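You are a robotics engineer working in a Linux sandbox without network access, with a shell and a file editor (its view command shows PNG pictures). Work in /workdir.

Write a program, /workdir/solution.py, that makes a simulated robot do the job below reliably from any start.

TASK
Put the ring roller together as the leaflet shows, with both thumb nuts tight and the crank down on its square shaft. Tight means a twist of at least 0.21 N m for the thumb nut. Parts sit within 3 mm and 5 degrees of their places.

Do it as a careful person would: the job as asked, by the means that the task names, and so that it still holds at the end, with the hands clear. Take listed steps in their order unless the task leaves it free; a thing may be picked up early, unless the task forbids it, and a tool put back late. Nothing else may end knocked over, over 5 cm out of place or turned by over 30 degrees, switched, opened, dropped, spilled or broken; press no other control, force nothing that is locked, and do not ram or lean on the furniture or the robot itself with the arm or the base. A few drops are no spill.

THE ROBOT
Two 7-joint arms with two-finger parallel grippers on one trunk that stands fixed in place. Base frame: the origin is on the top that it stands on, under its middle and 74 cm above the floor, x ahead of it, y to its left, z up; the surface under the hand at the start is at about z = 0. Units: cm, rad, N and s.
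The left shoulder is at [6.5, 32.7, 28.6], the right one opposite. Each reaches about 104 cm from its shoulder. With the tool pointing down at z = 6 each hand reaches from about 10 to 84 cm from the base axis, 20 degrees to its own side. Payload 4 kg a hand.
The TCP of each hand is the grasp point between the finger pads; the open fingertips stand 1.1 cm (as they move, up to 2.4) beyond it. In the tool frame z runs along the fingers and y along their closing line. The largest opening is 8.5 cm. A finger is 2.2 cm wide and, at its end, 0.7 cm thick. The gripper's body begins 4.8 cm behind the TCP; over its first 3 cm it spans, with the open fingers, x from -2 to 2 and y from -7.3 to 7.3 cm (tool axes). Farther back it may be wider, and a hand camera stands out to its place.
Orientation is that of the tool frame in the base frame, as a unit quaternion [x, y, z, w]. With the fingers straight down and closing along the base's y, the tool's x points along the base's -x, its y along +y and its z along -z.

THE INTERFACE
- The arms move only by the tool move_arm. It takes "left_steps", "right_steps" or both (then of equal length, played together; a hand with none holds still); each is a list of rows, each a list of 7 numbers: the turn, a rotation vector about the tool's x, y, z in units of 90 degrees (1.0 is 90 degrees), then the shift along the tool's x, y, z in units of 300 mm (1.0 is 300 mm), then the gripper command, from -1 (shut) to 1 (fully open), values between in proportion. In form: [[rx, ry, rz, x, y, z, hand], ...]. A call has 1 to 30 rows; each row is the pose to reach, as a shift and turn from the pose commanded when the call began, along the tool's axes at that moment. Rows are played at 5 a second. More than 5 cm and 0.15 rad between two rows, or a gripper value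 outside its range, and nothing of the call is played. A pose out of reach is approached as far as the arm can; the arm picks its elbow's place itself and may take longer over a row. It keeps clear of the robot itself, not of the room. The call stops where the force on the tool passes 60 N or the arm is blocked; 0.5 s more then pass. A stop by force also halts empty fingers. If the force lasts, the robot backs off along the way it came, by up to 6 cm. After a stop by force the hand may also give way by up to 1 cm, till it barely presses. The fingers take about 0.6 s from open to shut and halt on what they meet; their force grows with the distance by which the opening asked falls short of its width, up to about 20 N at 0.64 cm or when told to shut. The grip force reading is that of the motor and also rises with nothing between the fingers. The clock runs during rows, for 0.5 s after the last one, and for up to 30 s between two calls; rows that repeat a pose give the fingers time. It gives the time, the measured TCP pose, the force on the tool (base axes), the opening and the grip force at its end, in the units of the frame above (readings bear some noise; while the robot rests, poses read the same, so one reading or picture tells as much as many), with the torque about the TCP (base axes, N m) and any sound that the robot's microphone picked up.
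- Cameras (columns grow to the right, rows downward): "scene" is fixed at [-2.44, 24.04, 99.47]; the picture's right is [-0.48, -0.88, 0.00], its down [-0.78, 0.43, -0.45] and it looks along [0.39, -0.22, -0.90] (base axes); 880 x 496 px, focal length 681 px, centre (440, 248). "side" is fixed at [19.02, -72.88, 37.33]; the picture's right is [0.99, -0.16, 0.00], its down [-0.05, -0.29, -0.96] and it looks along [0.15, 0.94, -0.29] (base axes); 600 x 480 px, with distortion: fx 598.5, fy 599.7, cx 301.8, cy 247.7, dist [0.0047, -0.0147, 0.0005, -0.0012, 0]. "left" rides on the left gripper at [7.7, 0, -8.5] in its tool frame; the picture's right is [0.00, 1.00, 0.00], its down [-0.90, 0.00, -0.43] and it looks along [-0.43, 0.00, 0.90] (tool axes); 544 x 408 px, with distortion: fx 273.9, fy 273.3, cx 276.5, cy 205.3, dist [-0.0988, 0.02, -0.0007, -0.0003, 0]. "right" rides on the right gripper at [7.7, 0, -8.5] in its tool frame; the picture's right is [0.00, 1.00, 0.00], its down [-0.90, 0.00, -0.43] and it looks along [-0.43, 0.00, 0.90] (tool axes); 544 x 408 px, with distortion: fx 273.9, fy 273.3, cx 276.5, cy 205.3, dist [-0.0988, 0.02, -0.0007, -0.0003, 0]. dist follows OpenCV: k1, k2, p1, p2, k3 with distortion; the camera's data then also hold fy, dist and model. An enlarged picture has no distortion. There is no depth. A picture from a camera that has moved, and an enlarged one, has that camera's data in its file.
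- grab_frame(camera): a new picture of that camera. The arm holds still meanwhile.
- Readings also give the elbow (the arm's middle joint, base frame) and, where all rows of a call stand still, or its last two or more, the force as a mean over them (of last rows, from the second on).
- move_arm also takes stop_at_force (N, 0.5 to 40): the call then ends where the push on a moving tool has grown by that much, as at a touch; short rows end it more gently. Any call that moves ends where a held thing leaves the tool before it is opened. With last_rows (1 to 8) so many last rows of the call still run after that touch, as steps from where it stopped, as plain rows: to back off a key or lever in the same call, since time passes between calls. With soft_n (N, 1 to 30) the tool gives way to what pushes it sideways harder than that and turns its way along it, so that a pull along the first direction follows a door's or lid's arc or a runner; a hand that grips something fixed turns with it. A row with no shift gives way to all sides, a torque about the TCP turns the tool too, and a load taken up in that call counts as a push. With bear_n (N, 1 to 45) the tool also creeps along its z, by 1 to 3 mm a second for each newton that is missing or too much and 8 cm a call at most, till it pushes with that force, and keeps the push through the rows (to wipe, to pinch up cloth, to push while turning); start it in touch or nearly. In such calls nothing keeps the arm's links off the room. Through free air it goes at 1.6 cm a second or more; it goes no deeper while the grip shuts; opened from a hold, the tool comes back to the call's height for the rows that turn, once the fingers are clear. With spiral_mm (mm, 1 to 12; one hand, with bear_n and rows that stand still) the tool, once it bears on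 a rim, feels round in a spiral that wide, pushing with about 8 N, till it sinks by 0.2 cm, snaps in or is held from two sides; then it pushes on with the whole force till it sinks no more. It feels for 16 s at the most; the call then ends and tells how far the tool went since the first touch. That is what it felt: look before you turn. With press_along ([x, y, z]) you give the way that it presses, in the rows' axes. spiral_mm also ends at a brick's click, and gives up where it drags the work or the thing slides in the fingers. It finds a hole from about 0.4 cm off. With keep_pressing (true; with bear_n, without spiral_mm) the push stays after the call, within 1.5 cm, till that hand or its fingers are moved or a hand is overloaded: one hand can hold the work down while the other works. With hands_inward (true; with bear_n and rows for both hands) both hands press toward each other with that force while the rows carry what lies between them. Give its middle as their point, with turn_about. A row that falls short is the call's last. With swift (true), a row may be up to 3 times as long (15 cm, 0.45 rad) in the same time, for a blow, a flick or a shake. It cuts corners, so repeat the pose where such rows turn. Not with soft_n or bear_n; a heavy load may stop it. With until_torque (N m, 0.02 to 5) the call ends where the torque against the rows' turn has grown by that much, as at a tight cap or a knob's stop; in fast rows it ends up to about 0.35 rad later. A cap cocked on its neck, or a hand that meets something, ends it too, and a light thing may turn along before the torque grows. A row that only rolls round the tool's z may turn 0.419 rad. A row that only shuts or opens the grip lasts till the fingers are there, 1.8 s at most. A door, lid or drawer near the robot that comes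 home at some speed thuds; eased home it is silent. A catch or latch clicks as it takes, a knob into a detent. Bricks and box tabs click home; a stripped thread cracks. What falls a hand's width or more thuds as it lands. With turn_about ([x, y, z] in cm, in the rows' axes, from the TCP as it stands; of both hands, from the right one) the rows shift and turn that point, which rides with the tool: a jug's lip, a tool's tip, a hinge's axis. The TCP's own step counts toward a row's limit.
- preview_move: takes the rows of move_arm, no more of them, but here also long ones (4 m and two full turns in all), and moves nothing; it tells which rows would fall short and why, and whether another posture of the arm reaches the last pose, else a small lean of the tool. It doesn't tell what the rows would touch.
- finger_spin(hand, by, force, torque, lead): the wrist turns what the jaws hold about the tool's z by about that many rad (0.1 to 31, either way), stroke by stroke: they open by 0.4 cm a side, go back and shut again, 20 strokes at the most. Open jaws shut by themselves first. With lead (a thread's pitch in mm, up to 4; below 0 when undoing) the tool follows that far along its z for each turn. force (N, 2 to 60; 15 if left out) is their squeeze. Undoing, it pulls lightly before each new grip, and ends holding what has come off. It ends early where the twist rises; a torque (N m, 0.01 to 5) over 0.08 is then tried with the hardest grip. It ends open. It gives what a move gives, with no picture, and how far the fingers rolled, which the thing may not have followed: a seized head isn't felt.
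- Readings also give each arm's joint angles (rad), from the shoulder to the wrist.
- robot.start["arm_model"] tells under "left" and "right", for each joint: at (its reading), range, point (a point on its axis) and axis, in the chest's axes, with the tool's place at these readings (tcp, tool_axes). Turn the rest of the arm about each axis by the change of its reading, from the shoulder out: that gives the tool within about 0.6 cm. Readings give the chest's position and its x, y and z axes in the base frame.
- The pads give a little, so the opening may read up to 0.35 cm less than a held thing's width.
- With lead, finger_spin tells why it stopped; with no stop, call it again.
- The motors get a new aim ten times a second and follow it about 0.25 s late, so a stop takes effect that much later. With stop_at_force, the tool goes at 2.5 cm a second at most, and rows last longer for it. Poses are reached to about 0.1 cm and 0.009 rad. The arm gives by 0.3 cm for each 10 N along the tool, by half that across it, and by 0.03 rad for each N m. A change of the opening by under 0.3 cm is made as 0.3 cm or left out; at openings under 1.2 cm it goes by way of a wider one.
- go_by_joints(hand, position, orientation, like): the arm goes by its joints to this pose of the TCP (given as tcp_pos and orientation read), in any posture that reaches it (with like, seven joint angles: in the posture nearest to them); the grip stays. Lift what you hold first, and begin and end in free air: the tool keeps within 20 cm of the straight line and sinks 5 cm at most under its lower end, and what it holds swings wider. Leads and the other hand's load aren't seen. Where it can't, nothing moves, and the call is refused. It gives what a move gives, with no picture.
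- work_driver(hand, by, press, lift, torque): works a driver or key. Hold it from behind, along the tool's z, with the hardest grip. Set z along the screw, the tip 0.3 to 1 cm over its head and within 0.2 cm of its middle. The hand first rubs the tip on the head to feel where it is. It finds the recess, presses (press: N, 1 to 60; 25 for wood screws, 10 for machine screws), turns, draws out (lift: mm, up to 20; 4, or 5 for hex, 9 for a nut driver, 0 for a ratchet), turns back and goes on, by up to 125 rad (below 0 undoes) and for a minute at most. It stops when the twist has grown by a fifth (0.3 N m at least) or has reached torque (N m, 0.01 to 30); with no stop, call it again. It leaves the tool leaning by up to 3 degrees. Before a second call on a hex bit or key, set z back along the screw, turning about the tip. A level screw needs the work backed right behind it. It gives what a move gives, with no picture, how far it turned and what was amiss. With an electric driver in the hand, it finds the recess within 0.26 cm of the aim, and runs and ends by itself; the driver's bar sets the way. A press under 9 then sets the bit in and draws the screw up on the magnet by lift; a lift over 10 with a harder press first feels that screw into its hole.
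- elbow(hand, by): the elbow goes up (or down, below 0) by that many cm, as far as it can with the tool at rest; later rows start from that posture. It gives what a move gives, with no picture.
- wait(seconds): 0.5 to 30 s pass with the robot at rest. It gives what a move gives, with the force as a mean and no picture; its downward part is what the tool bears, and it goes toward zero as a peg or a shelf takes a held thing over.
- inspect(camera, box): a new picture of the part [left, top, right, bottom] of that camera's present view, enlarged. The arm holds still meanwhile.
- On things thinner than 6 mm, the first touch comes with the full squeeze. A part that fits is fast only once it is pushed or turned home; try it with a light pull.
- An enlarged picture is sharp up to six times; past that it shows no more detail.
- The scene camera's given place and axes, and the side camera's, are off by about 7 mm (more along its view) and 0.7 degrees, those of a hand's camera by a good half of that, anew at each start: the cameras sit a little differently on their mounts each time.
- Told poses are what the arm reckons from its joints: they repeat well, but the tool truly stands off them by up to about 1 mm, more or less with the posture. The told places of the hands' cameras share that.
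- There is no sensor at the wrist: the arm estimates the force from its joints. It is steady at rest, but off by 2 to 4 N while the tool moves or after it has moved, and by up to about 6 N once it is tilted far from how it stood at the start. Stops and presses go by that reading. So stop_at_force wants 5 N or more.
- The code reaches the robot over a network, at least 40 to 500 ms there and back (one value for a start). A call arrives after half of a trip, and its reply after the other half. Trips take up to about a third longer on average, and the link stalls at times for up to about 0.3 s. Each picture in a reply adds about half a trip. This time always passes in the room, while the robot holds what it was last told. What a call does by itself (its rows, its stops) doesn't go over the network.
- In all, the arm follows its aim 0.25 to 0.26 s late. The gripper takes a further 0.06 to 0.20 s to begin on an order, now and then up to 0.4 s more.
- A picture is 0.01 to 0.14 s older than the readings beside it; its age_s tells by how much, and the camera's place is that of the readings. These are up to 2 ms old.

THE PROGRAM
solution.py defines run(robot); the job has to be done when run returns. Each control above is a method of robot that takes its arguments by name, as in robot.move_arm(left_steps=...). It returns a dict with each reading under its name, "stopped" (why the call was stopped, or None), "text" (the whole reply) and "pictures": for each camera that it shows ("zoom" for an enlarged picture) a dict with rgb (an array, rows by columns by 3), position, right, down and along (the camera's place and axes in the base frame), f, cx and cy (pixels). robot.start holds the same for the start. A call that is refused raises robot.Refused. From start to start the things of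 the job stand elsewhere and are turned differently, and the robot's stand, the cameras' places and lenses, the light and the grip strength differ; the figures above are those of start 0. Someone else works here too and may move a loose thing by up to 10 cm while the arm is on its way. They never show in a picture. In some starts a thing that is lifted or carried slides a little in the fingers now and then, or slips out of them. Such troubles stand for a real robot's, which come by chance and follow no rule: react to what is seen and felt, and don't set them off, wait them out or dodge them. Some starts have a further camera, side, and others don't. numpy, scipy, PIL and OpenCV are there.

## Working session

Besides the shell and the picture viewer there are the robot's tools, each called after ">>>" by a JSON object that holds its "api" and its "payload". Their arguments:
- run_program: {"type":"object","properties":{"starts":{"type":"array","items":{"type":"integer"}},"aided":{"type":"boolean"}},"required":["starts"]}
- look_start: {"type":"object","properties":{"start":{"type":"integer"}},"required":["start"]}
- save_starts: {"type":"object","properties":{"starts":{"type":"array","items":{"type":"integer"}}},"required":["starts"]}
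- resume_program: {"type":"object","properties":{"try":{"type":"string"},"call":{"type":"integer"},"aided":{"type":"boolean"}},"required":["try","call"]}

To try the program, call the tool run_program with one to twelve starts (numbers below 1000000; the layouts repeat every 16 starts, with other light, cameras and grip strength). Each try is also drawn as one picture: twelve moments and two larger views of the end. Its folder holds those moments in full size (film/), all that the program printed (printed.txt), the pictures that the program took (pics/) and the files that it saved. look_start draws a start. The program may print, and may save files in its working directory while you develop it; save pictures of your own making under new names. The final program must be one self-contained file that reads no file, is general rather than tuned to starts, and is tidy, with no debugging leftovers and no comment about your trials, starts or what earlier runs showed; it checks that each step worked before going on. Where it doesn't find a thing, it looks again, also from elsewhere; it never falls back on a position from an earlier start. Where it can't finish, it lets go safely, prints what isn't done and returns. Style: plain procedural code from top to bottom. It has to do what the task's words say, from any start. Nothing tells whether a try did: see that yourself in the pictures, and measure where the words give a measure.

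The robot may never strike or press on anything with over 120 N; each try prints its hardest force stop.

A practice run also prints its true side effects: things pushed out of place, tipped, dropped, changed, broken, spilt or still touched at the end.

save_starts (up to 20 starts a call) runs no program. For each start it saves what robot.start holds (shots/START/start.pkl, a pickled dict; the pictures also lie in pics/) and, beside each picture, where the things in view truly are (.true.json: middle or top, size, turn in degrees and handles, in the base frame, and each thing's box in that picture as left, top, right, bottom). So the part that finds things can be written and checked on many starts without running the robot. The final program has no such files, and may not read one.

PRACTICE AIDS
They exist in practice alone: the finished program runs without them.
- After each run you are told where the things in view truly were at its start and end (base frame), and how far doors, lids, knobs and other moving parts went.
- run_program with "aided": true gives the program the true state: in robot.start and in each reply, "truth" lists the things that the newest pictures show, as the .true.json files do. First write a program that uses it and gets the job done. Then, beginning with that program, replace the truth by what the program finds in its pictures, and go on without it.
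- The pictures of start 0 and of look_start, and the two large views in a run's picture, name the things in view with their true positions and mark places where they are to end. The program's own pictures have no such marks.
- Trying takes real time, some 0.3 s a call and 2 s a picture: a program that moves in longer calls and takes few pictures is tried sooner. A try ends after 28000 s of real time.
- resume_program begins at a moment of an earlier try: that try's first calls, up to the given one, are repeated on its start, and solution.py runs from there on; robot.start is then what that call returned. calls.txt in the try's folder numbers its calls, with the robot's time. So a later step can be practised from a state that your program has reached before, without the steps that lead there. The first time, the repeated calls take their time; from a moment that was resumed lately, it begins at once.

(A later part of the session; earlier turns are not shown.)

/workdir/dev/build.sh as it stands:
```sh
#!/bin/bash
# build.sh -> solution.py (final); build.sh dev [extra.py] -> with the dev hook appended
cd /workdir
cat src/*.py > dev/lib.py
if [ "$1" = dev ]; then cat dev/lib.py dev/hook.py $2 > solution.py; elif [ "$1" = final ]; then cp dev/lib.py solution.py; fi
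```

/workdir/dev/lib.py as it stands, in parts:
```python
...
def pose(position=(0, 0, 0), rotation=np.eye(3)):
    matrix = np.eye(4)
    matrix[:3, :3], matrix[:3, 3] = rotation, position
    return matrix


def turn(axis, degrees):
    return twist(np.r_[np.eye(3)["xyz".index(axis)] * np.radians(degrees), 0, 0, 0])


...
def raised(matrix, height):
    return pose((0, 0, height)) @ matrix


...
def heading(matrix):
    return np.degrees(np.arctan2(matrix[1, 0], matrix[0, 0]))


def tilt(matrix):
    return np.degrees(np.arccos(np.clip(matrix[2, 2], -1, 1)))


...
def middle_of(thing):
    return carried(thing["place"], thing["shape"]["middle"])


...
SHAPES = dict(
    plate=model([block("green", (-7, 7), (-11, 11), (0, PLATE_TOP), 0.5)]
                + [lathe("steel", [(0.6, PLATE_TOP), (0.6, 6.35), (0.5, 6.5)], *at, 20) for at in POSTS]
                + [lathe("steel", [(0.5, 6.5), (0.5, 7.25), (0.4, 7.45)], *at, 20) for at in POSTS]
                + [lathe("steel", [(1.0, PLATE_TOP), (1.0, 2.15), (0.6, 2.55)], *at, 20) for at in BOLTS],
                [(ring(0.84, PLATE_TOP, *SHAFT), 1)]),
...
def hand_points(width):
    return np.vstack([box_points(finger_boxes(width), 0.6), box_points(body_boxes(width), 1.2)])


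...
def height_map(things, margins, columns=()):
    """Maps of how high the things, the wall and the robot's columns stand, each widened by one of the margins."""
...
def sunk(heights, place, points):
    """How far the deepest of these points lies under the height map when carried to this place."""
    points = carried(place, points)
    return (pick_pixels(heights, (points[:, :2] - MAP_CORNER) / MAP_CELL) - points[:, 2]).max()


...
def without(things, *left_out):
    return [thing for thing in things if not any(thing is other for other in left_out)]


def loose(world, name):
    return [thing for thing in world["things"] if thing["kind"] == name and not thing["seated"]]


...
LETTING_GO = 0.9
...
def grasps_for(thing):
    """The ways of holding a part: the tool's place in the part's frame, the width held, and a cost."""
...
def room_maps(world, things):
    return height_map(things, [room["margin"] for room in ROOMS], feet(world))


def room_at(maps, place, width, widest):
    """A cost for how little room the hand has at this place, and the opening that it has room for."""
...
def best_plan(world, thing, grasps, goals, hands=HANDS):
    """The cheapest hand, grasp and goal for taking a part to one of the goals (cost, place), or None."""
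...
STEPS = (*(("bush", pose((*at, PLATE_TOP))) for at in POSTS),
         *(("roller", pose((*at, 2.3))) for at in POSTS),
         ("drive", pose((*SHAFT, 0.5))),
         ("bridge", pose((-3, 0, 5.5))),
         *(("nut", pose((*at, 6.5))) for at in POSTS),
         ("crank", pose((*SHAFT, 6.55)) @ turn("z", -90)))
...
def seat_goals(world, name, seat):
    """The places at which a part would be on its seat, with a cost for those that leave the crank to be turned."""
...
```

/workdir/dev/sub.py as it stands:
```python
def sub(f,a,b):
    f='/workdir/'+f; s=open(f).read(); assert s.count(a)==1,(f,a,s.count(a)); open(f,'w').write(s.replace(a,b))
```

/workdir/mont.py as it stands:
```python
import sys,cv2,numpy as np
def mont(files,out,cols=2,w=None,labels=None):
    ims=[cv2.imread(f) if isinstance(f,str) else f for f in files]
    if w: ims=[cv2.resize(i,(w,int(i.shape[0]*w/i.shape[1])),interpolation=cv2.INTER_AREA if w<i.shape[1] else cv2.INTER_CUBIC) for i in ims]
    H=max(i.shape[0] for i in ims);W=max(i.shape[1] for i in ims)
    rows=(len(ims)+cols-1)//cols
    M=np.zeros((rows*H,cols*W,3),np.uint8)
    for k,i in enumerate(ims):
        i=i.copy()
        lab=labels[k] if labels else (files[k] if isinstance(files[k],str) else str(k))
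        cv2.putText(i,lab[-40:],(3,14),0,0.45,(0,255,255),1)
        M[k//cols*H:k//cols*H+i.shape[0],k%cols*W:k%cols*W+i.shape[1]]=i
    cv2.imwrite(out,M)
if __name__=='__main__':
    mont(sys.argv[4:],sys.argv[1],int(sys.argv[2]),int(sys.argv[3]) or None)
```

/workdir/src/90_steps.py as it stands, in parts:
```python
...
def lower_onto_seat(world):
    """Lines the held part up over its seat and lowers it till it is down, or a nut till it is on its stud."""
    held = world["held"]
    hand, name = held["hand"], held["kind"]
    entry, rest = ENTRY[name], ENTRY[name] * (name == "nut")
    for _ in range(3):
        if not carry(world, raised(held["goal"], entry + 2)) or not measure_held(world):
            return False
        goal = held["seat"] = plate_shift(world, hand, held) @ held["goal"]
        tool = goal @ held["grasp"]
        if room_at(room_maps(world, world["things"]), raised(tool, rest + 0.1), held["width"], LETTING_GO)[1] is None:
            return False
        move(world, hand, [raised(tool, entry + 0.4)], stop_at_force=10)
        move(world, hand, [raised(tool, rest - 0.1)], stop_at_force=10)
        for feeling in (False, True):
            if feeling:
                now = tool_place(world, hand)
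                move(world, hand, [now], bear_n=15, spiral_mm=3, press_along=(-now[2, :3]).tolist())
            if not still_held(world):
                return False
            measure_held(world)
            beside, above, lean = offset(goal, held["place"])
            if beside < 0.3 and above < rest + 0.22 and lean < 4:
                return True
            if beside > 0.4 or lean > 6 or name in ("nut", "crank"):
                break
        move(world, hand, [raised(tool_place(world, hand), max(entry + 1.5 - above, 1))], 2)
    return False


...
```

```bash
cd /workdir && cat dev/hook.py && ls runs 2>/dev/null | tail -30; ls; cat dev/lg
```

```text
# ======================= DEV HOOK =======================
import pickle as _pk, time as _tm, sys as _sys, traceback as _tb
np.set_printoptions(suppress=True, linewidth=220, precision=2)
_LOG = []
_W = {}
def dlog(*a):
    line = '[%6.1f] ' % _W.get('clock', 0) + ' '.join(str(x) for x in a)
    _LOG.append(line)
    open('log.txt', 'a').write(line + '\n')
class _Rec:
    def __init__(self, robot):
        self._r = robot; self.start = robot.start; self.Refused = robot.Refused; self.n = 0
        self.f = open('rec.pkl', 'wb'); self._save('start', {}, robot.start)
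    def _save(self, name, kw, r):
        r = dict(r)
        if 'pictures' in r:
            r['pictures'] = {c: dict(p, rgb=cv2.imencode('.png', p['rgb'])[1]) for c, p in r['pictures'].items()}
        _pk.dump((name, kw, r), self.f); self.f.flush()
    def __getattr__(self, name):
        def call(**kw):
            try:
                r = getattr(self._r, name)(**kw)
            except self.Refused as e:
                dlog('REFUSED', name, e); self._save(name, kw, dict(refused=str(e))); raise
            self.n += 1
            if r.get('stopped'): r['text'] = r['text'].replace(r['stopped'], '')
            self._save(name, kw, r)
            _W['clock'] = r.get('clock', _W.get('clock', 0)); _W['truth'] = r.get('truth') or _W.get('truth')
            extra = [l for l in r['text'].split('\n') if l.strip() and not l.startswith(('left_', 'right_', 'chest', 'clock')) and 'joints allow a turn' not in l]
            h = 'left' if 'left_steps' in kw or kw.get('hand') == 'left' else 'right'
            if name == 'inspect':
                dlog('#%d' % self.n, 'inspect', kw)
            elif h + '_tcp_pos' in r:
                dlog('#%d' % self.n, name, h, len(kw.get(h + '_steps', [])), {k: v for k, v in kw.items() if 'steps' not in k} or '', 'p', r[h + '_tcp_pos'], 'w', r[h + '_gripper_width'],
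                     'F', r[h + '_force'], 'Mz', r[h + '_moment'][2], 'q', np.round(r[h + '_joint angles'], 1), (r['stopped'] or '')[:90], ' | '.join(extra)[:500])
            else:
                dlog('#%d' % self.n, name, ' | '.join(extra)[:400])
            return r
        return call
def _brief(t):
    return '%s%s t%.0f h%.0f q%.2f s%.2f' % (t['kind'], middle_of(t), tilt(t['place']), heading(t['place']), t['quality'], t.get('share', 0))
def _state(world):
    return {k: v for k, v in world.items() if k != 'robot'}
def _slim(x):
    if isinstance(x, dict): return {k: _slim(v) for k, v in x.items() if k not in ('shape', 'robot', 'pictures')}
    if isinstance(x, list): return [_slim(v) for v in x]
    return x
def _fat(x):
    if isinstance(x, dict):
        x = {k: _fat(v) for k, v in x.items()}
        if 'kind' in x: x['shape'] = SHAPES[x['kind']]
    if isinstance(x, list): return [_fat(v) for v in x]
    return x
def _trace(name, after=None):
    f = globals()[name]
    def g(*a, **k):
        t0 = _tm.process_time(); r = f(*a, **k)
        dlog('  <' + name + '>', 'cpu %.1f' % (_tm.process_time() - t0), after(r, *a, **k) if after else r)
        return r
    globals()[name] = g
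_wake = wake
def wake(robot):
    _W['world'] = _wake(_Rec(robot)); return _W['world']
_trace('search', lambda r, *a: [_brief(t) for t in r])
_se = settle
def settle(*a):
    r = _se(*a)
    if r['quality'] > .4 and r['share'] > .3 or _sys._getframe(1).f_code.co_name == 'notice': dlog('  <settle>', _sys._getframe(1).f_code.co_name, _brief(r))
    return r
_trace('find_leaflet', lambda r, *a: _brief(r))
_trace('calibrate', lambda r, w: (r, w['plate'][:3, 3], heading(w['plate']), {c: untwist(e) * (57, 57, 57, 1, 1, 1) for c, e in w['mount_error'].items()}))
_trace('survey', lambda r, w, n: [_brief(t) for t in w['things'] if t['kind'] in n])
_trace('best_plan', lambda p, w, t, *a: p and '%s %s c%.1f open%.1f w%.1f g%s tilt %.0f/%.0f goal%s t%.0f h%.0f' % (t['kind'], p['hand'], p['cost'], p['opening'] or 0, p['width'], p['grasp'][:3, 3],
       tilt(t['place'] @ p['grasp'] @ DOWN), tilt(p['goal'] @ p['grasp'] @ DOWN), p['goal'][:3, 3], tilt(p['goal']), heading(p['goal'])))
_trace('plate_shift', lambda r, w, *a: untwist(inv(w['plate']) @ r @ w['plate']) * (57, 57, 57, 1, 1, 1))
_trace('offset', lambda r, g, p: (np.array(r), (inv(g) @ p)[:2, 3], 'h %.1f' % heading(inv(g) @ p)))
_trace('confirm', lambda r, w, p: (r, _brief(p)))
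for _n in ('pick', 'close_on', 'lower_onto_seat', 'set_aside', 'set_down', 'run_down', 'tighten', 'turn_crank'): _trace(_n)
_trace('read_square', lambda r, w, c: heading(inv(w['plate']) @ seated(w, 'drive')['place']))
_rd, _ti = run_down, tighten
def run_down(world):
    if not _W['cfg'].get('quick'): return _rd(world)
    n = world['held']; stroke(world, n['hand'], 1.2, .03); n['goal'] = raised(n['goal'], .83); return True
def tighten(world):
    return bool(_W['cfg'].get('quick')) or _ti(world)
_mh = measure_held
def measure_held(world):
    g = world['held']['grasp']; _W['sight'] = []; r = _mh(world)
    dlog('  <measure_held>', r, 'change in tool frame', untwist(inv(world['held']['grasp']) @ g) * (57, 57, 57, 1, 1, 1), np.array(_W['sight'])); return r
_si = sighting
def sighting(*a):
    r = _si(*a); _W.setdefault('sight', []).append(r['quality']); return r
_fp = fit_part
def fit_part(world, name, seat):
    k = next(i for i, (n, s) in enumerate(STEPS) if s is seat)
    if k < _W.get('skip', 0): return True
    if k >= _W.get('until', 99): return False
    n = world['robot'].n
    _pk.dump((k, _slim(world)), open('w_%d.pkl' % n, 'wb'))
    dlog('=== STEP', k, name, 'after call', n); print('step', k, name, 'call', n, 'clock', _W.get('clock'))
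    return _fp(world, name, seat)
_fly = fly
_RNG = np.random.default_rng()
def fly(world, hand, goal):
    h = world['held']; p = _W['cfg'].get('drop', 0); done = _W.setdefault('dropped', [])
    if not (h and h['hand'] == hand and p and h['kind'] not in done and h['kind'] in _W['cfg'].get('kinds', PARTS) and _RNG.random() < p): return _fly(world, hand, goal)
    done.append(h['kind']); T = tool_place(world, hand)
    rows = rows_between(T, route(world, hand, goal, tool_points(world, hand)), 4.5)[:26]
    k = int(_RNG.integers(1, len(rows) + 1)); rows = (rows + rows[-1:] * 3)[:k + 3]; st = steps(world, hand, rows)
    for r in st[k - 1:]: r[6] = min(1., 2 * (h['width'] + 2.5) / OPEN - 1)
    dlog('!!! DROP', h['kind'], 'at', rows[k][:3, 3])
    world['reading'] = world['robot'].move_arm(**{hand + '_steps': st}); grip(world, hand, 0)
    return False
_gf, _co = grasps_for, close_on
def grasps_for(thing):
    if _W['cfg'].get('slant', 0) > 0 and upper_side(thing) is not None and known(_W['world'], thing):
        return [g for g in slanting_grasps(thing) if .45 < abs(g['tool'][2, 1]) < .89]
    return _gf(thing)
def close_on(world, thing, plan):
    if upper_side(thing) is not None and _W['cfg'].get('slant', 0) > 0: _W['cfg']['slant'] -= 1; dlog('!!! SLANT', plan['width'])
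    return _co(world, thing, plan)
_run = run
def run(robot):
    import json as _js, os as _os
    cfg = _js.load(open('/workdir/dev/cfg.json')) if _os.path.exists('/workdir/dev/cfg.json') else {}
    _W['until'] = cfg.get('until', 99); _W['cfg'] = cfg; t0 = _tm.time()
    if robot.start.get('clock') != 0:
        k, w = _pk.load(open('/workdir/runs/' + cfg['resume'], 'rb')); w = _fat(w); w['robot'] = _Rec(robot); _W['world'] = w; _W['skip'] = k
        if 'left_tcp_pos' in robot.start: w['reading'] = robot.start
        w['robot'].n = int(cfg['resume'].split('_')[-1][:-4])
        globals().update(wake=lambda r: w, clear_view=lambda w: 0, find_bench=lambda w: 1, calibrate=lambda w: 1)
    try:
        _run(robot)
    finally:
        _pk.dump(_slim(_W['world']), open('world.pkl', 'wb')); print('clock', _W.get('clock'), 'real %.0f' % (_tm.time() - t0))
026_start104
027_start104
028_start107
029_start107
030_start107
031_start304
031_start307
031_start308
031_start309
031_start310
031_start311
031_start313
031_start314
031_start316
031_start317
031_start318
031_start319
032_start307
033_start400
033_start401
033_start402
033_start405
033_start406
033_start407
033_start408
033_start411
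033_start412
033_start413
033_start414
033_start415
dev
mont.py
pics
runs
shots
solution.py
src
start0
truth_table.py
v
#!/bin/bash
# lg RUN from-pattern [to-pattern] [width]: log without settle lines
sed -n "/$2/,/${3:-NEVERMATCH}/p" /workdir/runs/$1/log.txt | grep -v -e '<settle>' -e 'inspect {' -e '<search> cpu [0-9.]* \[\]' | sed -e 's/move_arm/mv/; s/stopped in row \([0-9]*\) ([a-z]* hand): /STOP\1 /; s/the force on the tool changed by as much as was asked.*/touch/; s/cpu [0-9.]* //; s/stop_at_force/saf/; s/, .press_along.: [^}]*//' | cut -c1-${4:-200}
```

```bash
cd /workdir && dev/lg 033_start405 'STEP 0' 'STEP 1' 190 | grep -v -e ' mv ' -e 'grab_frame' | head -70; ls runs/033_start405 | head -30; grep -n 'def hand_points' -A16 src/22_robot.py; grep -n 'def finger_boxes' -B12 -A14 src/22_robot.py
```

```text
[  81.1] === STEP 0 bush after call 42
[  81.1]   <survey> ['crank[35.87 22.73  3.78] t2 h147 q0.81 s0.98', 'roller[30.2  33.59  1.5 ] t0 h2 q0.76 s1.00', 'bridge[17.67 -5.27  0.49] t0 h97 q0.72 s1.00', 'drive[ 40.73 -20.35   4.4
[  81.1]   <best_plan> bush right c2.3 open4.0 w2.0 g[ 0.   -0.    3.21] tilt 0/0 goal[28.21 20.38  2.  ] t0 h-0
[  81.1]   <best_plan> bush right c2.3 open4.0 w2.0 g[ 0.   -0.    3.21] tilt 0/0 goal[28.21 20.38  2.  ] t0 h-0
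[  86.1]   <best_plan> bush right c2.1 open4.0 w2.0 g[ 0.   -0.    3.21] tilt 0/0 goal[28.21 20.38  2.  ] t0 h-15
[  92.2]   <close_on> True
[  92.2]   <pick> True
[  94.2]   <measure_held> True change in tool frame [-0.07 -0.14 -0.11 -0.09  0.12 -0.1 ] [0.7  0.96 0.96]
[  94.2]   <plate_shift> [-0.    0.    0.   -0.04  0.03  0.  ]
[  94.2]   <lower_onto_seat> False
[  94.2]   <best_plan> bush right c2.3 open8.5 w2.0 g[0.09 0.12 3.1 ] tilt 0/0 goal[14. 18.  0.] t0 h0
[  96.8]   <measure_held> True change in tool frame [-0.1  -0.1  -0.02 -0.03  0.   -0.02] [0.95 0.95 0.95]
[ 102.3]   <set_down> None
[ 102.3]   <survey> ['crank[35.87 22.73  3.78] t2 h147 q0.81 s0.98', 'roller[30.2  33.59  1.5 ] t0 h2 q0.76 s1.00', 'bridge[17.67 -5.27  0.49] t0 h97 q0.72 s1.00', 'drive[ 40.73 -20.35   4.4
[ 102.3]   <best_plan> bush right c2.1 open4.0 w2.0 g[ 0.   -0.    3.21] tilt 0/0 goal[28.21 20.38  2.  ] t0 h-15
[ 102.3]   <best_plan> bush right c2.1 open4.0 w2.0 g[ 0.   -0.    3.21] tilt 0/0 goal[28.21 20.38  2.  ] t0 h-15
[ 104.4]   <best_plan> bush right c2.1 open4.0 w2.0 g[ 0.   -0.    3.21] tilt 0/0 goal[28.21 20.38  2.  ] t0 h-15
[ 109.5]   <close_on> True
[ 109.5]   <pick> True
[ 111.5]   <measure_held> True change in tool frame [-0.    0.16 -0.02  0.04  0.09 -0.1 ] [0.95 0.95 0.95]
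[ 111.5]   <plate_shift> [ 0.   -0.   -0.01 -0.03  0.02  0.  ]
[ 111.5]   <lower_onto_seat> False
[ 111.5]   <best_plan> bush right c2.3 open8.5 w2.0 g[-0.04  0.09  3.11] tilt 0/0 goal[14. 18.  0.] t0 h0
[ 114.2]   <measure_held> True change in tool frame [-0.08 -0.3  -0.01 -0.03  0.02  0.  ] [0.95 0.95 0.95]
[ 119.4]   <set_down> None
[ 119.4]   <survey> ['crank[35.87 22.73  3.78] t2 h147 q0.81 s0.98', 'roller[30.2  33.59  1.5 ] t0 h2 q0.76 s1.00', 'bridge[17.67 -5.27  0.49] t0 h97 q0.72 s1.00', 'drive[ 40.73 -20.35   4.4
[ 119.4]   <best_plan> bush right c2.1 open4.0 w2.0 g[ 0.   -0.    3.21] tilt 0/0 goal[28.21 20.38  2.  ] t0 h-15
[ 119.4]   <best_plan> bush right c2.1 open4.0 w2.0 g[ 0.   -0.    3.21] tilt 0/0 goal[28.21 20.38  2.  ] t0 h-15
[ 121.6]   <best_plan> bush right c2.1 open4.0 w2.0 g[ 0.   -0.    3.21] tilt 0/0 goal[28.21 20.38  2.  ] t0 h-15
[ 126.9]   <close_on> True
[ 126.9]   <pick> True
[ 128.7]   <measure_held> True change in tool frame [ 0.11 -0.1  -0.01  0.    0.12 -0.01] [0.96 0.96 0.96]
[ 128.7]   <plate_shift> [ 0.   -0.   -0.   -0.03  0.02  0.  ]
[ 128.7]   <lower_onto_seat> False
[ 128.7]   <best_plan> bush right c2.3 open8.5 w2.0 g[-0.    0.12  3.2 ] tilt 0/0 goal[14. 18.  0.] t0 h0
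[ 131.3]   <measure_held> True change in tool frame [-0.05 -0.12 -0.01 -0.04  0.   -0.05] [0.95 0.95 0.95]
[ 136.5]   <set_down> None
[ 136.5]   <survey> ['crank[35.87 22.73  3.78] t2 h147 q0.81 s0.98', 'roller[30.2  33.59  1.5 ] t0 h2 q0.76 s1.00', 'bridge[17.67 -5.27  0.49] t0 h97 q0.72 s1.00', 'drive[ 40.73 -20.35   4.4
[ 136.5]   <best_plan> bush right c2.1 open4.0 w2.0 g[ 0.   -0.    3.21] tilt 0/0 goal[28.21 20.38  2.  ] t0 h-15
[ 136.5]   <best_plan> bush right c2.1 open4.0 w2.0 g[ 0.   -0.    3.21] tilt 0/0 goal[28.21 20.38  2.  ] t0 h-15
[ 138.5]   <best_plan> bush right c2.1 open4.0 w2.0 g[ 0.   -0.    3.21] tilt 0/0 goal[28.21 20.38  2.  ] t0 h-15
[ 143.9]   <close_on> True
[ 143.9]   <pick> True
[ 145.9]   <measure_held> True change in tool frame [-0.12 -0.04 -0.02 -0.02  0.12  0.  ] [0.95 0.95 0.95]
[ 145.9]   <plate_shift> [-0.   -0.    0.   -0.04  0.01  0.01]
[ 145.9]   <lower_onto_seat> False
[ 145.9]   <best_plan> bush right c2.3 open8.5 w2.0 g[0.02 0.12 3.21] tilt 0/0 goal[14. 18.  0.] t0 h0
[ 148.7]   <measure_held> True change in tool frame [-0.1  -0.03 -0.02 -0.06 -0.02 -0.02] [0.95 0.95 0.95]
[ 154.0]   <set_down> None
[ 154.0]   <survey> ['crank[35.87 22.73  3.78] t2 h147 q0.81 s0.98', 'roller[30.2  33.59  1.5 ] t0 h2 q0.76 s1.00', 'bridge[17.67 -5.27  0.49] t0 h97 q0.72 s1.00', 'drive[ 40.73 -20.35   4.4
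[ 154.0]   <best_plan> bush right c2.1 open4.0 w2.0 g[ 0.   -0.    3.21] tilt 0/0 goal[28.21 20.38  2.  ] t0 h-0
[ 154.0]   <best_plan> bush right c2.1 open4.0 w2.0 g[ 0.   -0.    3.21] tilt 0/0 goal[28.21 20.38  2.  ] t0 h-0
[ 156.0]   <best_plan> bush right c2.1 open4.0 w2.0 g[ 0.   -0.    3.21] tilt 0/0 goal[28.21 20.38  2.  ] t0 h-15
[ 161.3]   <close_on> True
[ 161.3]   <pick> True
[ 163.3]   <measure_held> True change in tool frame [-0.11  0.08 -0.01  0.04  0.1  -0.11] [0.95 0.95 0.95]
[ 163.3]   <plate_shift> [-0.   -0.   -0.   -0.03  0.01  0.01]
[ 163.3]   <lower_onto_seat> False
[ 163.3]   <best_plan> bush right c2.3 open8.5 w2.0 g[-0.04  0.1   3.1 ] tilt 0/0 goal[14. 18.  0.] t0 h0
[ 166.0]   <measure_held> True change in tool frame [-0.07 -0.26 -0.02 -0.01 -0.01  0.01] [0.95 0.95 0.95]
[ 171.2]   <set_down> None
[ 171.2]   <survey> ['crank[35.87 22.73  3.78] t2 h147 q0.81 s0.98', 'roller[30.2  33.59  1.5 ] t0 h2 q0.76 s1.00', 'bridge[17.67 -5.27  0.49] t0 h97 q0.72 s1.00', 'drive[ 40.73 -20.35   4.4
[ 171.2]   <best_plan> bush right c2.1 open4.0 w2.0 g[ 0.   -0.    3.21] tilt 0/0 goal[28.21 20.38  2.  ] t0 h-0
[ 171.2]   <best_plan> bush right c2.1 open4.0 w2.0 g[ 0.   -0.    3.21] tilt 0/0 goal[28.21 20.38  2.  ] t0 h-0
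[ 173.3]   <best_plan> bush right c2.1 open4.0 w2.0 g[ 0.   -0.    3.21] tilt 0/0 goal[28.21 20.38  2.  ] t0 h-15
[ 178.4]   <close_on> True
[ 178.4]   <pick> True
[ 180.4]   <measure_held> True change in tool frame [-0.    0.14 -0.02  0.1   0.07 -0.06] [0.95 0.95 0.95]
[ 180.4]   <plate_shift> [-0.    0.   -0.   -0.05  0.04  0.01]
[ 186.1]   <measure_held> True change in tool frame [-0.12  0.18 -0.01  0.03  0.03  0.01] [0.91 0.91 0.91]
calls.txt
film
film.png
log.txt
pics
printed.txt
rec.pkl
solution.py
w_127.pkl
w_142.pkl
w_157.pkl
w_210.pkl
w_225.pkl
w_240.pkl
w_306.pkl
w_362.pkl
w_42.pkl
world.pkl
39:def hand_points(width):
40-    return np.vstack([box_points(finger_boxes(width), 0.6), box_points(body_boxes(width), 1.2)])
41-
42-
43-def tool_place(world, hand):
44-    reading = world["reading"]
45-    return pose(reading[hand + "_tcp_pos"], Rotation.from_quat(reading[hand + "_orientation"]).as_matrix())
46-
47-
48-def opening(world, hand):
49-    return world["reading"][hand + "_gripper_width"]
50-
51-
52-def robot_balls(world, camera):
53-    """Balls (x, y, z, radius) that fill the robot, but for the hand that carries this camera."""
54-    limbs = [((0, 0, 0), (0, 0, 20), 4.5), ((2.5, 0, 5), (-10, 0, 5), 4.0)]
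55-    for hand in HANDS:
1-# ---------------------------------------------------------------- the robot's own shape
2-
3-UPPER_ARM, FOREARM, WRIST = 42.08, 31.44, 30.95
4-OPEN = 8.5
5-COLUMN = 5.0
6-
7-
8-def fingertip(width):
9-    """How far the fingertips stand beyond the TCP at this opening."""
10-    return np.sqrt(5.7 ** 2 - (width / 2 - 0.6) ** 2) - 3.28
11-
12-
13:def finger_boxes(width):
14-    """Boxes, as ranges of x, y and z in the tool frame, that fill the fingers at this opening."""
15-    half, tip = width / 2, fingertip(width)
16-    one = [((-1.1, 1.1), (half, half + 0.7), (tip - 3.7, tip)),
17-           ((-0.8, 0.8), (half, half + 1.25), (tip - 3.7, tip - 0.6)),
18-           ((-1.35, 1.35), (half + 0.3, half + 3.0), (tip - 5.5, tip - 3.7))]
19-    return one + [(xs, (-ys[1], -ys[0]), zs) for xs, ys, zs in one]
20-
21-
22-def body_boxes(width):
23-    span = 5.9 + 0.16 * width
24-    return [((-2, 2), (-4, 4), (-7.8, -4.7)), ((-2, 2), (-span, span), (-9.5, fingertip(width) - 7)),
25-            ((-5.4, 3.8), (-3.8, 3.8), (-13, -7.8)), ((3.8, 9.8), (-1.6, 1.6), (-12, -8.1)),
26-            ((-4.6, 7.8), (-4.6, 4.6), (-17, -13)), ((-4.6, 4.6), (-4.6, 4.6), (-35, -17))]
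27-
```

```bash
cd /workdir && dev/build.sh lib && cat dev/tools.py | head -60 && cat > /tmp/t405.py <<'E'
import sys; sys.path.insert(0,'/workdir/dev')
from lib import *
import pickle
np.set_printoptions(suppress=True, precision=2, linewidth=200)
def fat(x):
    if isinstance(x, dict):
        x = {k: fat(v) for k, v in x.items()}
        if 'kind' in x: x['shape'] = SHAPES[x['kind']]
    if isinstance(x, list): return [fat(v) for v in x]
    return x
k,w = pickle.load(open('/workdir/runs/033_start405/w_42.pkl','rb')); w=fat(w)
for t in w['things']: print(t['kind'], middle_of(t), round(tilt(t['place'])), round(heading(t['place'])), t['seated'])
b = max(loose(w,'bush'), key=lambda t:t['quality'])
p = best_plan(w,b,grasps_for(b),seat_goals(w,'bush',STEPS[0][1]))
print(p['cost'], p['hand'], heading(p['goal']))
maps = room_maps(w, without(w['things'],b))
for yaw in (-30,-15,0,15):
    tool = p['goal']@turn('z',yaw)@p['grasp']
    for d in ((0,0,0),(0,0,.1),(.1,.1,0),(-.1,.1,0),(.1,-.1,0),(-.1,-.1,0)):
        T = pose(d)@tool
        print(yaw, d, [[round(float(sunk(h,T,hand_points(e))),2) for e in (2.9,2.5)] for h in maps], room_at(maps,T,2.0,LETTING_GO))
E
python /tmp/t405.py
```

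```text
import sys,pickle,json,glob,time,types
sys.path[:0]=['/workdir','/workdir/dev']
from lib import *
import lib
from mont import mont
np.set_printoptions(suppress=True,linewidth=200,precision=2)
NAME={'bridge plate':'bridge','bronze bush':'bush','crank':'crank','crank rest':'crank_rest','grooved roller':'roller','knurled drive roller':'drive','leaflet':'leaflet','roller rest':'roller_rest','thumb nut':'nut'}
def truth_of(s):
    seen={}
    for k in range(s%16,64,16):
        for f in glob.glob(f'/workdir/shots/{k}/pics/*.true.json'):
            for t in json.load(open(f))['things']:
                if t['name'] in NAME: seen[(t['name'],tuple(np.round(np.array(t['centre'])/2)))]=t
    return list(seen.values())
def compare(things,truth):
    out=[];used=set()
    for t in truth:
        k=NAME.get(t['name'])
        if not k: continue
        c=[(norm(carried(x['place'],x['shape']['middle'])-t['centre']),i) for i,x in enumerate(things) if x['kind']==k]
        if c and min(c)[0]<4:
            d,i=min(c);used.add(i);x=things[i];tl=tilt(x['place'])
            if k=='roller': tl=min(tl,180-tl)
            out.append(f"{k}:{d:.1f}/q{x['quality']:.2f}"+(f"/TILT{tl:.0f}vs{t['tilt']}" if abs(tl-t['tilt'])>8 else ''))
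        else: out.append(f"{k}:MISS")
    for i,x in enumerate(things):
        if i not in used and x['kind']!='plate': out.append(f"EXTRA {x['kind']}{x['place'][:2,3].round()}q{x['quality']:.2f}")
    return ' '.join(out)
def overlay(view,things,rgb,zoom=1,text=True):
    im=cv2.resize((255*(rgb[:,:,::-1]/255)**.8).astype(np.uint8),None,fx=zoom,fy=zoom,interpolation=cv2.INTER_CUBIC)
    im[cv2.resize(view['covered'],None,fx=zoom,fy=zoom,interpolation=cv2.INTER_NEAREST)>0,2]//=2
    for t in things:
        m=visible_marks(view,t['shape'],t['place'],[o for o in things if o is not t])
        for q in m['pixels']*zoom-.5: cv2.circle(im,(int(q[0]*8),int(q[1]*8)),5,(255,255,0),-1,cv2.LINE_AA,3)
        if text and len(m['pixels']): cv2.putText(im,f"{t['kind']} {t.get('quality',0):.2f}",tuple((m['pixels'].mean(0)*zoom).astype(int).tolist()),0,.45,(0,0,255),1)
    return im
def bare_world(start):
    return dict(robot=types.SimpleNamespace(start=start),reading=start,shoulder=dict(left=np.array([6,33,28.57]),right=np.array([6,-33,28.57])),
       mount_error={c:np.eye(4) for c in start['pictures']},table_colour={})
def records(d):
    f=open(f'/workdir/runs/{d}/rec.pkl','rb');out=[]
    while True:
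        try: n,k,r=pickle.load(f)
        except EOFError: break
        if 'refused' in r: continue
        out.append((n,k,r))
    return out
def unpack(r):
    r=dict(r)
    if 'pictures' in r: r['pictures']={c:dict(p,rgb=cv2.imdecode(p['rgb'],1)) for c,p in r['pictures'].items()}
    return r
def fat(x):
    if isinstance(x,dict):
        x={k:fat(v) for k,v in x.items()}
        if 'kind' in x: x['shape']=SHAPES[x['kind']]
    if isinstance(x,list): return [fat(v) for v in x]
    return x
def world_of(d,name='world.pkl'): return fat(pickle.load(open(f'/workdir/runs/{d}/{name}','rb')))
def view_at(w,recs,n):
    w['reading']=next(r for _,_,r in recs[n::-1] if 'left_tcp_pos' in r)
leaflet [60.64  5.71 14.26] 1 5 True
plate [31.19 15.87  3.73] 0 0 True
crank [35.87 22.73  3.78] 2 147 False
roller [30.2  33.59  1.5 ] 0 2 False
bridge [17.67 -5.27  0.49] 0 97 False
roller_rest [ 27.33 -19.18   1.1 ] 0 0 False
crank_rest [40.35 -7.72  1.79] 0 -90 False
drive [ 40.73 -20.35   4.45] 0 -10 False
bush [14.73 20.39  1.75] 0 1 False
nut [28.03 51.21  0.75] 0 0 False
nut [26.83 42.01  0.75] 0 0 False
bush [20.73  9.47  1.75] 0 1 False
roller [11.66 44.97  1.5 ] 0 2 False
2.2615370515585655 right -0.27625556499432075
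-30 (0, 0, 0) [[4.6, 4.63], [0.99, 3.68], [-0.85, -0.82]] (2.0, 2.9)
-30 (0, 0, 0.1) [[4.5, 4.53], [0.89, 3.58], [-0.95, -0.92]] (2.0, 2.9)
-30 (0.1, 0.1, 0) [[4.6, 4.63], [0.99, 4.63], [-0.85, -0.82]] (2.0, 2.9)
-30 (-0.1, 0.1, 0) [[4.6, 4.63], [0.99, 4.63], [-0.85, -0.82]] (2.0, 2.9)
-30 (0.1, -0.1, 0) [[4.6, 4.63], [0.99, 4.63], [-0.85, -0.82]] (2.0, 2.9)
-30 (-0.1, -0.1, 0) [[4.6, 4.63], [3.05, 4.63], [-0.85, -0.82]] (2.0, 2.9)
-15 (0, 0, 0) [[4.6, 4.63], [0.99, 4.63], [-0.85, -0.82]] (2.0, 2.9)
-15 (0, 0, 0.1) [[4.5, 4.53], [0.89, 4.53], [-0.95, -0.92]] (2.0, 2.9)
-15 (0.1, 0.1, 0) [[4.6, 4.63], [3.05, 4.63], [0.99, -0.82]] (inf, None)
-15 (-0.1, 0.1, 0) [[4.6, 4.63], [0.99, 4.03], [-0.85, -0.82]] (2.0, 2.9)
-15 (0.1, -0.1, 0) [[4.6, 4.63], [0.99, 4.03], [-0.85, -0.82]] (2.0, 2.9)
-15 (-0.1, -0.1, 0) [[4.6, 4.63], [0.99, 4.63], [-0.85, -0.82]] (2.0, 2.9)
0 (0, 0, 0) [[4.6, 4.63], [-0.85, 3.68], [-0.85, -0.82]] (2.0, 2.9)
0 (0, 0, 0.1) [[4.5, 4.53], [-0.95, 3.58], [-0.95, -0.92]] (2.0, 2.9)
0 (0.1, 0.1, 0) [[4.6, 4.63], [3.65, 4.63], [-0.85, -0.82]] (2.0, 2.9)
0 (-0.1, 0.1, 0) [[4.6, 4.63], [3.65, 4.63], [-0.85, -0.82]] (2.0, 2.9)
0 (0.1, -0.1, 0) [[4.6, 4.63], [-0.85, 4.63], [-0.85, -0.82]] (2.0, 2.9)
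0 (-0.1, -0.1, 0) [[4.6, 4.63], [-0.85, 4.63], [-0.85, -0.82]] (2.0, 2.9)
15 (0, 0, 0) [[4.6, 4.63], [-0.85, 4.63], [-0.85, -0.82]] (2.0, 2.9)
15 (0, 0, 0.1) [[4.5, 4.53], [-0.95, 4.53], [-0.95, -0.92]] (2.0, 2.9)
15 (0.1, 0.1, 0) [[4.6, 4.63], [-0.85, 4.03], [-0.85, -0.82]] (2.0, 2.9)
15 (-0.1, 0.1, 0) [[4.6, 4.63], [3.05, 4.63], [-0.85, -0.82]] (2.0, 2.9)
15 (0.1, -0.1, 0) [[4.6, 4.63], [-0.85, 4.63], [-0.85, -0.82]] (2.0, 2.9)
15 (-0.1, -0.1, 0) [[4.6, 4.63], [-0.85, 4.03], [-0.85, -0.82]] (2.0, 2.9)
```

```bash
cd /workdir && grep -n 'def grown' -A6 src/*.py && python - <<'E'
import sys; sys.path.insert(0,'dev')
from sub import sub
sub('src/90_steps.py','''        if room_at(room_maps(world, world["things"]), raised(tool, rest + 0.1), held["width"], LETTING_GO)[1] is None:
            return False
''','''        if sunk(height_map(world["things"], [0])[0], raised(tool, rest + 0.1), hand_points(held["width"] + 0.3)) > 0:
            return False
''')
E
dev/build.sh lib && cat >> /tmp/t405.py <<'E'
print('----')
H=height_map(without(w['things'],b),[0])[0]
rng=np.random.default_rng(0)
for yaw in (-30,-15,0,15):
    tool = p['goal']@turn('z',yaw)@p['grasp']
    print(yaw,[np.mean([sunk(H,raised(pose(rng.normal(0,s,3))@tool,.1),hand_points(2.3))>0 for _ in range(200)]) for s in (.07,.15,.3,.6)])
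E
python /tmp/t405.py | sed -n '/----/,$p'; dev/lg 033_start405 'STEP 3' 'STEP 4' 210 | grep -v -e 'grab_frame' | head -70
```

```text
src/30_views.py:39:def grown(image, radius):
src/30_views.py-40-    size = 2 * round(radius) + 1
src/30_views.py-41-    return cv2.dilate(image, cv2.getStructuringElement(cv2.MORPH_ELLIPSE, (size, size)))
src/30_views.py-42-
src/30_views.py-43-
src/30_views.py-44-def painted(view, shape, place):
src/30_views.py-45-    """The thing drawn as this view would show it: one more than the number of the paint, or 0 beside it."""
----
-30 [np.float64(0.0), np.float64(0.015), np.float64(0.19), np.float64(0.525)]
-15 [np.float64(0.0), np.float64(0.005), np.float64(0.18), np.float64(0.575)]
0 [np.float64(0.0), np.float64(0.005), np.float64(0.14), np.float64(0.51)]
15 [np.float64(0.0), np.float64(0.005), np.float64(0.185), np.float64(0.535)]
[ 229.3] === STEP 3 roller after call 157
[ 229.3]   <survey> ['crank[35.87 22.73  3.78] t2 h147 q0.81 s0.98', 'bridge[17.67 -5.27  0.49] t0 h97 q0.72 s1.00', 'drive[ 40.73 -20.35   4.45] t0 h-10 q0.85 s1.00', 'nut[28.03 51.21  0.75] t0 h-0 q0.83 s1.00
[ 229.3]   <best_plan> roller right c5.7 open6.4 w5.0 g[ 0.46 -0.46  2.62] tilt 30/30 goal[28.17 11.38  2.3 ] t0 h-0
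[ 229.3]   <best_plan> roller right c5.7 open6.4 w5.0 g[ 0.46 -0.46  2.62] tilt 30/30 goal[28.17 11.38  2.3 ] t0 h-0
[ 233.4] #158 mv right 10  p [14.76, 42.16, 8.76] w 6.43 F [0.3, 1.2, -0.8] Mz -0.04 q [ 1.   1.4 -1.2  0.8  0.8  1.1  0.8]  
[ 233.4]   <best_plan> roller right c6.7 open5.9 w5.0 g[ 0.46 -0.46  2.62] tilt 30/30 goal[28.17 11.38  2.3 ] t0 h-0
[ 235.2] #160 mv right 2 {'saf': 12} p [14.02, 42.58, 7.38] w 5.92 F [-0.1, 1.6, -1.4] Mz 0.06 q [ 1.   1.4 -1.2  0.8  0.8  1.1  0.8]  right hand out of reach, approached as far as the arm can: row 1 (row 1: th
[ 237.1] #161 mv right 3  p [16.62, 40.22, 13.4] w 5.92 F [-0.2, 1.1, -2.0] Mz -0.19 q [ 0.9  1.3 -1.2  0.8  0.8  1.2  0.8]  
[ 237.1]   <close_on> False
[ 237.1]   <pick> False
[ 243.0] #162 mv right 22  p [40.34, -38.08, 26.28] w 5.92 F [0.4, -0.6, -0.6] Mz -0.04 q [-1.1  0.2 -0.9  1.9  0.   1.   0.1]  
[ 245.4] #163 mv right 9  p [20.01, -63.95, 32.67] w 5.92 F [0.6, 0.9, -1.5] Mz -0.1 q [-1.5  0.1 -0.4  1.7  0.   1.3 -0. ]  
[ 261.5] #172 mv right 4  p [22.24, -49.23, 32.0] w 8.53 F [0.2, 0.2, -0.7] Mz -0.06 q [-1.5 -0.2 -0.5  2.  -0.1  1.4 -0.1]  
[ 269.9] #177 mv right 12  p [22.06, -2.43, 31.96] w 8.53 F [0.4, -0.7, -0.9] Mz -0.13 q [-1.1 -0.7 -1.3  1.7 -0.7  1.7 -0.7]  
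[ 297.3] #186 mv right 17  p [21.37, -61.44, 31.99] w 8.53 F [0.1, 0.0, -0.9] Mz -0.08 q [-3.1 -0.3 -1.5  1.7 -0.4  1.4  0.5]  right hand out of reach, approached as far as the arm can: row 17 (row 17: joint 1 
[ 302.9] #187 go_by_joints right 0 {'hand': 'right', 'like': [-1.14660191889113, 0.08048429217716457, 0.0, 1.717574412434379, -1.1242671802126482e-16, 1.3435339489782498, 0.01213790509481571], 'position': [19.9
[ 304.5] #188 mv left 4  p [22.49, 48.91, 31.94] w 8.53 F [-0.4, 1.3, -0.1] Mz -0.05 q [-0.6 -0.2  0.1  2.   0.   1.3 -0.3]  
[ 304.5]   <search> ['roller[11.41 44.81  1.5 ] t0 h1 q0.69 s1.00']
[ 304.5]   <survey> ['crank[35.87 22.73  3.78] t2 h147 q0.81 s0.98', 'bridge[17.67 -5.27  0.49] t0 h97 q0.72 s1.00', 'drive[ 40.73 -20.35   4.45] t0 h-10 q0.85 s1.00', 'nut[28.03 51.21  0.75] t0 h-0 q0.83 s1.00
[ 304.5]   <best_plan> roller right c17.5 open7.0 w5.0 g[ 0.79 -0.46  2.42] tilt 45/45 goal[28.17 11.38  2.3 ] t0 h30
[ 304.5]   <best_plan> roller right c17.5 open7.0 w5.0 g[ 0.79 -0.46  2.42] tilt 45/45 goal[28.17 11.38  2.3 ] t0 h30
[ 320.2] #194 mv left 4  p [19.92, 64.1, 32.41] w 8.53 F [-1.2, 0.3, -0.7] Mz -0.07 q [-0.8  0.1  0.4  1.7 -0.   1.4  0.1]  
[ 326.1] #195 mv right 22  p [24.74, 15.14, 14.73] w 7.04 F [-0.9, 1.0, -2.9] Mz -0.1 q [ 0.4  0.7 -0.8  1.9  0.2  0.4  0.3]  
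[ 328.9] #196 mv right 10  p [16.49, 41.91, 7.51] w 7.04 F [-0.6, 1.3, -0.9] Mz -0.11 q [ 0.9  1.5 -1.2  0.5  0.4  1.2  1.4]  
[ 328.9]   <best_plan> roller right c16.3 open7.0 w5.0 g[ 0.79 -0.46  2.42] tilt 45/45 goal[28.17 11.38  2.3 ] t0 h30
[ 333.6] #198 mv right 2 {'saf': 12} p [12.27, 44.25, 2.23] w 7.04 F [-0.6, 0.8, -3.0] Mz 0.02 q [ 1.1  1.6 -1.1  0.4  0.4  1.2  1.4]  
[ 335.3] #199 mv right 1  p [12.29, 44.24, 2.27] w 4.84 F [1.0, 1.0, -0.2] Mz -0.15 q [ 1.1  1.6 -1.1  0.4  0.4  1.2  1.4]  
[ 335.3]   <close_on> True
[ 335.3]   <pick> True
[ 338.2] #200 mv right 11  p [29.11, 11.39, 11.82] w 4.84 F [0.1, 3.5, -5.4] Mz 0.28 q [ 0.4  1.3 -1.2  1.   0.4  1.6  1.8]  
[ 338.2]   <measure_held> True change in tool frame [-0.04 -0.13 -0.11  0.2  -0.03 -0.08] [0.84 0.87 0.87]
[ 338.2]   <plate_shift> [-0.   -0.    0.    0.08  0.05 -0.  ]
[ 340.1] #203 mv right 1 {'saf': 10} p [29.23, 11.59, 10.06] w 4.84 F [-1.3, 2.5, -5.0] Mz 0.33 q [ 0.4  1.4 -1.2  1.   0.5  1.6  1.9]  
[ 343.0] #204 mv right 2 {'saf': 10} p [29.28, 11.46, 4.61] w 4.84 F [-1.0, 1.5, 1.1] Mz 0.18 q [ 0.4  1.5 -1.2  1.   0.5  1.5  1.9]  
[ 343.8] #205 mv right 1  p [29.28, 11.45, 4.61] w 4.84 F [-1.3, 1.8, 2.0] Mz 0.17 q [ 0.4  1.5 -1.2  1.   0.5  1.5  1.9]  
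[ 343.8]   <measure_held> True change in tool frame [-0.   -0.23  0.01  0.05 -0.04  0.01] [0.85 0.88 0.88]
[ 343.8]   <offset> (array([0.05, 0.12, 0.22]), array([-0.03, -0.05]), 'h 0.0')
[ 343.8]   <lower_onto_seat> True
[ 345.6] #207 mv right 1  p [29.29, 11.45, 4.62] w 5.88 F [-0.4, 1.3, -0.7] Mz 0.15 q [ 0.4  1.5 -1.2  1.   0.5  1.5  1.9]  
[ 347.6] #208 mv right 3  p [34.25, 11.39, 9.31] w 5.88 F [-0.3, 2.0, -2.0] Mz 0.26 q [ 0.4  1.4 -1.2  0.8  0.5  1.7  2. ]  
[ 347.6]   <plate_shift> [-0.    0.    0.01  0.07  0.04 -0.  ]
[ 347.6]   <offset> (array([0.05, 0.08, 0.28]), array([-0.02, -0.04]), 'h -0.4')
[ 347.6]   <confirm> (True, 'roller[28.17 11.38  3.8 ] t0 h29 q0.88 s0.98')
[ 347.6] === STEP 4 drive after call 210
```

```bash
cd /workdir && awk 'length>120' src/*.py; timeout 560 python dev/t_logic.py 2>&1 | tail -20 | cut -c1-220; dev/build.sh final && python -m py_compile solution.py && wc -l solution.py && grep -c 'dlog\|DEV HOOK\|open(' solution.py; (python -m pyflakes solution.py 2>/dev/null || true)
```

```text
0 cpu 11 rows 695 bush/l c3.7 t15/15 o2.0 | bush/l c3.1 t0/0 o2.0 | roller/r c0.2 t0/0 o2.0 | roller/r c0.3 t0/0 o2.0 | drive[18 -2]/r c35.1 t0/0 o2.0 ASIDE[35 26] t90 | drive[38 30]/l c9.4 t45/45 o2.0 yaw-150 | bridge/l
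1 cpu 4 rows 521 bush/r c2.9 t15/15 o2.0 | bush/r c1.6 t0/0 o2.0 | roller/r c0.1 t0/0 o2.0 | roller/r c0.9 t0/0 o2.0 | drive/l c0.5 t0/0 o2.0 yaw0 | bridge/l c0.3 t0/0 o2.0 | nut/l c0.3 t0/0 o2.0 | nut/l c1.3 t0/0 o2.0 |
2 cpu 6 rows 532 bush/r c4.2 t15/15 o2.0 | bush/r c3.2 t0/0 o2.0 | roller/r c2.1 t15/15 o2.0 | roller/l c0.7 t0/0 o2.0 | drive/l c2.0 t0/0 o2.0 yaw0 | bridge/l c0.2 t0/0 o2.0 | nut/l c0.2 t0/0 o2.0 | nut/l c1.0 t0/0 o2.0
3 cpu 7 rows 724 bush/r c3.9 t15/15 o2.0 | bush/l c2.2 t0/0 o2.0 | roller/l c0.7 t0/0 o2.0 | roller/r c0.9 t0/0 o2.0 | drive/r c0.9 t0/0 o2.0 yaw-90 | bridge/l c1.0 t0/0 o2.0 | nut/l c1.6 t0/0 o2.0 | nut/r c1.1 t0/0 o2.0
4 cpu 8 rows 531 bush/r c2.7 t0/0 o2.0 | bush/r c3.0 t0/0 o2.0 | roller/r c0.1 t0/0 o2.0 | roller/r c1.0 t0/0 o2.0 | drive/l c0.5 t0/0 o2.0 yaw180 | bridge/l c0.5 t0/0 o2.0 | nut/l c1.4 t0/0 o2.0 | nut/l c2.1 t0/0 o2.0 |
5 cpu 9 rows 572 bush/r c2.2 t0/0 o2.0 | bush/r c2.1 t0/0 o2.0 | roller[11 45]/r c6.8 t30/30 o0.9 | roller/r c1.8 t0/0 o2.0 | drive/r c0.8 t0/0 o2.0 yaw180 | bridge/r c2.6 t0/0 o2.0 | nut[28 51]/l c5.4 t0/0 o2.0 | nut[27
6 cpu 14 rows 762 bush/r c0.8 t0/0 o2.0 | bush/r c0.8 t0/0 o2.0 | roller/r c2.4 t15/15 o2.0 | roller/r c0.3 t0/0 o2.0 | drive/l c0.7 t0/0 o2.0 yaw-90 | bridge/l c0.6 t0/0 o2.0 | nut[33 36]/l c4.5 t0/0 o2.0 | nut/r c3.1 t
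7 cpu 5 rows 732 bush/l c2.2 t0/0 o2.0 | bush/l c3.9 t15/15 o2.0 | roller/l c0.9 t0/0 o2.0 | roller/l c1.3 t0/0 o2.0 | drive[ 28 -42]/r c9.2 t45/45 o2.0 yaw135 | bridge/l c0.7 t0/0 o2.0 | nut/r c0.8 t0/0 o2.0 | nut/r c0.
8 cpu 6 rows 688 bush/r c1.1 t0/0 o2.0 | bush/l c3.8 t15/15 o2.0 | roller/r c0.1 t0/0 o2.0 | roller/l c0.5 t0/0 o2.0 | drive/r c0.6 t0/0 o2.0 yaw0 | bridge/l c0.2 t0/0 o2.0 | nut/l c1.5 t0/0 o2.0 | nut/r c2.7 t0/0 o1.4 |
9 cpu 6 rows 604 bush/l c3.8 t15/15 o2.0 | bush/l c3.7 t15/15 o2.0 | roller/r c2.2 t15/15 o2.0 | roller/l c2.4 t15/15 o2.0 | drive/l c1.2 t0/0 o2.0 yaw0 | bridge/r c0.6 t0/0 o2.0 | nut/r c0.8 t0/0 o2.0 | nut[31 43]/l c4.
10 cpu 7 rows 626 bush/r c1.0 t0/0 o2.0 | bush/r c2.9 t0/0 o2.0 | roller/r c0.4 t0/0 o2.0 | roller/r c0.9 t0/0 o2.0 | drive/l c0.5 t0/0 o2.0 yaw180 | bridge/l c0.2 t0/0 o2.0 | nut/l c1.2 t0/0 o2.0 | nut/r c3.7 t15/15 o2.
11 cpu 7 rows 744 bush[12 26]/r c4.7 t15/15 o1.4 | bush/r c2.2 t0/0 o2.0 | roller[ 9 48]/r c5.4 t30/30 o1.4 | roller/l c2.3 t15/15 o2.0 | drive/r c0.6 t0/0 o2.0 yaw0 | bridge/r c1.1 t0/0 o2.0 | nut[24 63]/l c6.1 t0/0 o2.
12 cpu 9 rows 672 bush/r c0.9 t0/0 o2.0 | bush/r c1.5 t0/0 o2.0 | roller/r c0.2 t0/0 o2.0 | roller/r c1.3 t0/0 o2.0 | drive/r c2.1 t15/15 o2.0 yaw0 | crank[ 17 -20]/l c8.5 t11/14 o2.0 w1.8 ASIDE[29 25] t14 | bridge/l c0.
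13 cpu 15 rows 802 bush/l c2.2 t0/0 o2.0 | bush/l c3.6 t15/15 o2.0 | roller/l c1.4 t0/0 o2.0 | roller/r c1.0 t0/0 o2.0 | drive/l c0.5 t0/0 o2.0 yaw-90 | bridge/l c0.4 t0/0 o2.0 | nut/r c1.9 t0/0 o2.0 | nut/r c1.1 t0/0 o2
14 cpu 9 rows 750 bush[ 38 -53]/l c7.8 t45/45 o2.0 | bush/l c0.9 t0/0 o2.0 | roller/l c4.0 t30/30 o2.0 | roller/r c3.4 t15/15 o2.0 | drive/l c2.1 t15/15 o2.0 yaw180 | bridge/l c0.9 t0/0 o2.0 | nut[ 13 -56]/r c5.0 t15/15 
15 cpu 9 rows 756 bush/r c3.3 t0/0 o2.0 | bush/r c2.2 t0/0 o2.0 | roller/l c2.2 t15/15 o2.0 | roller/l c2.2 t0/0 o2.0 | drive[ 31 -30]/r c7.9 t45/45 o2.0 yaw150 | crank[22 -1]/r c4.9 t5/1 o2.0 w1.8 ASIDE[ 8 14] t14 | bri
1753 solution.py
0
```

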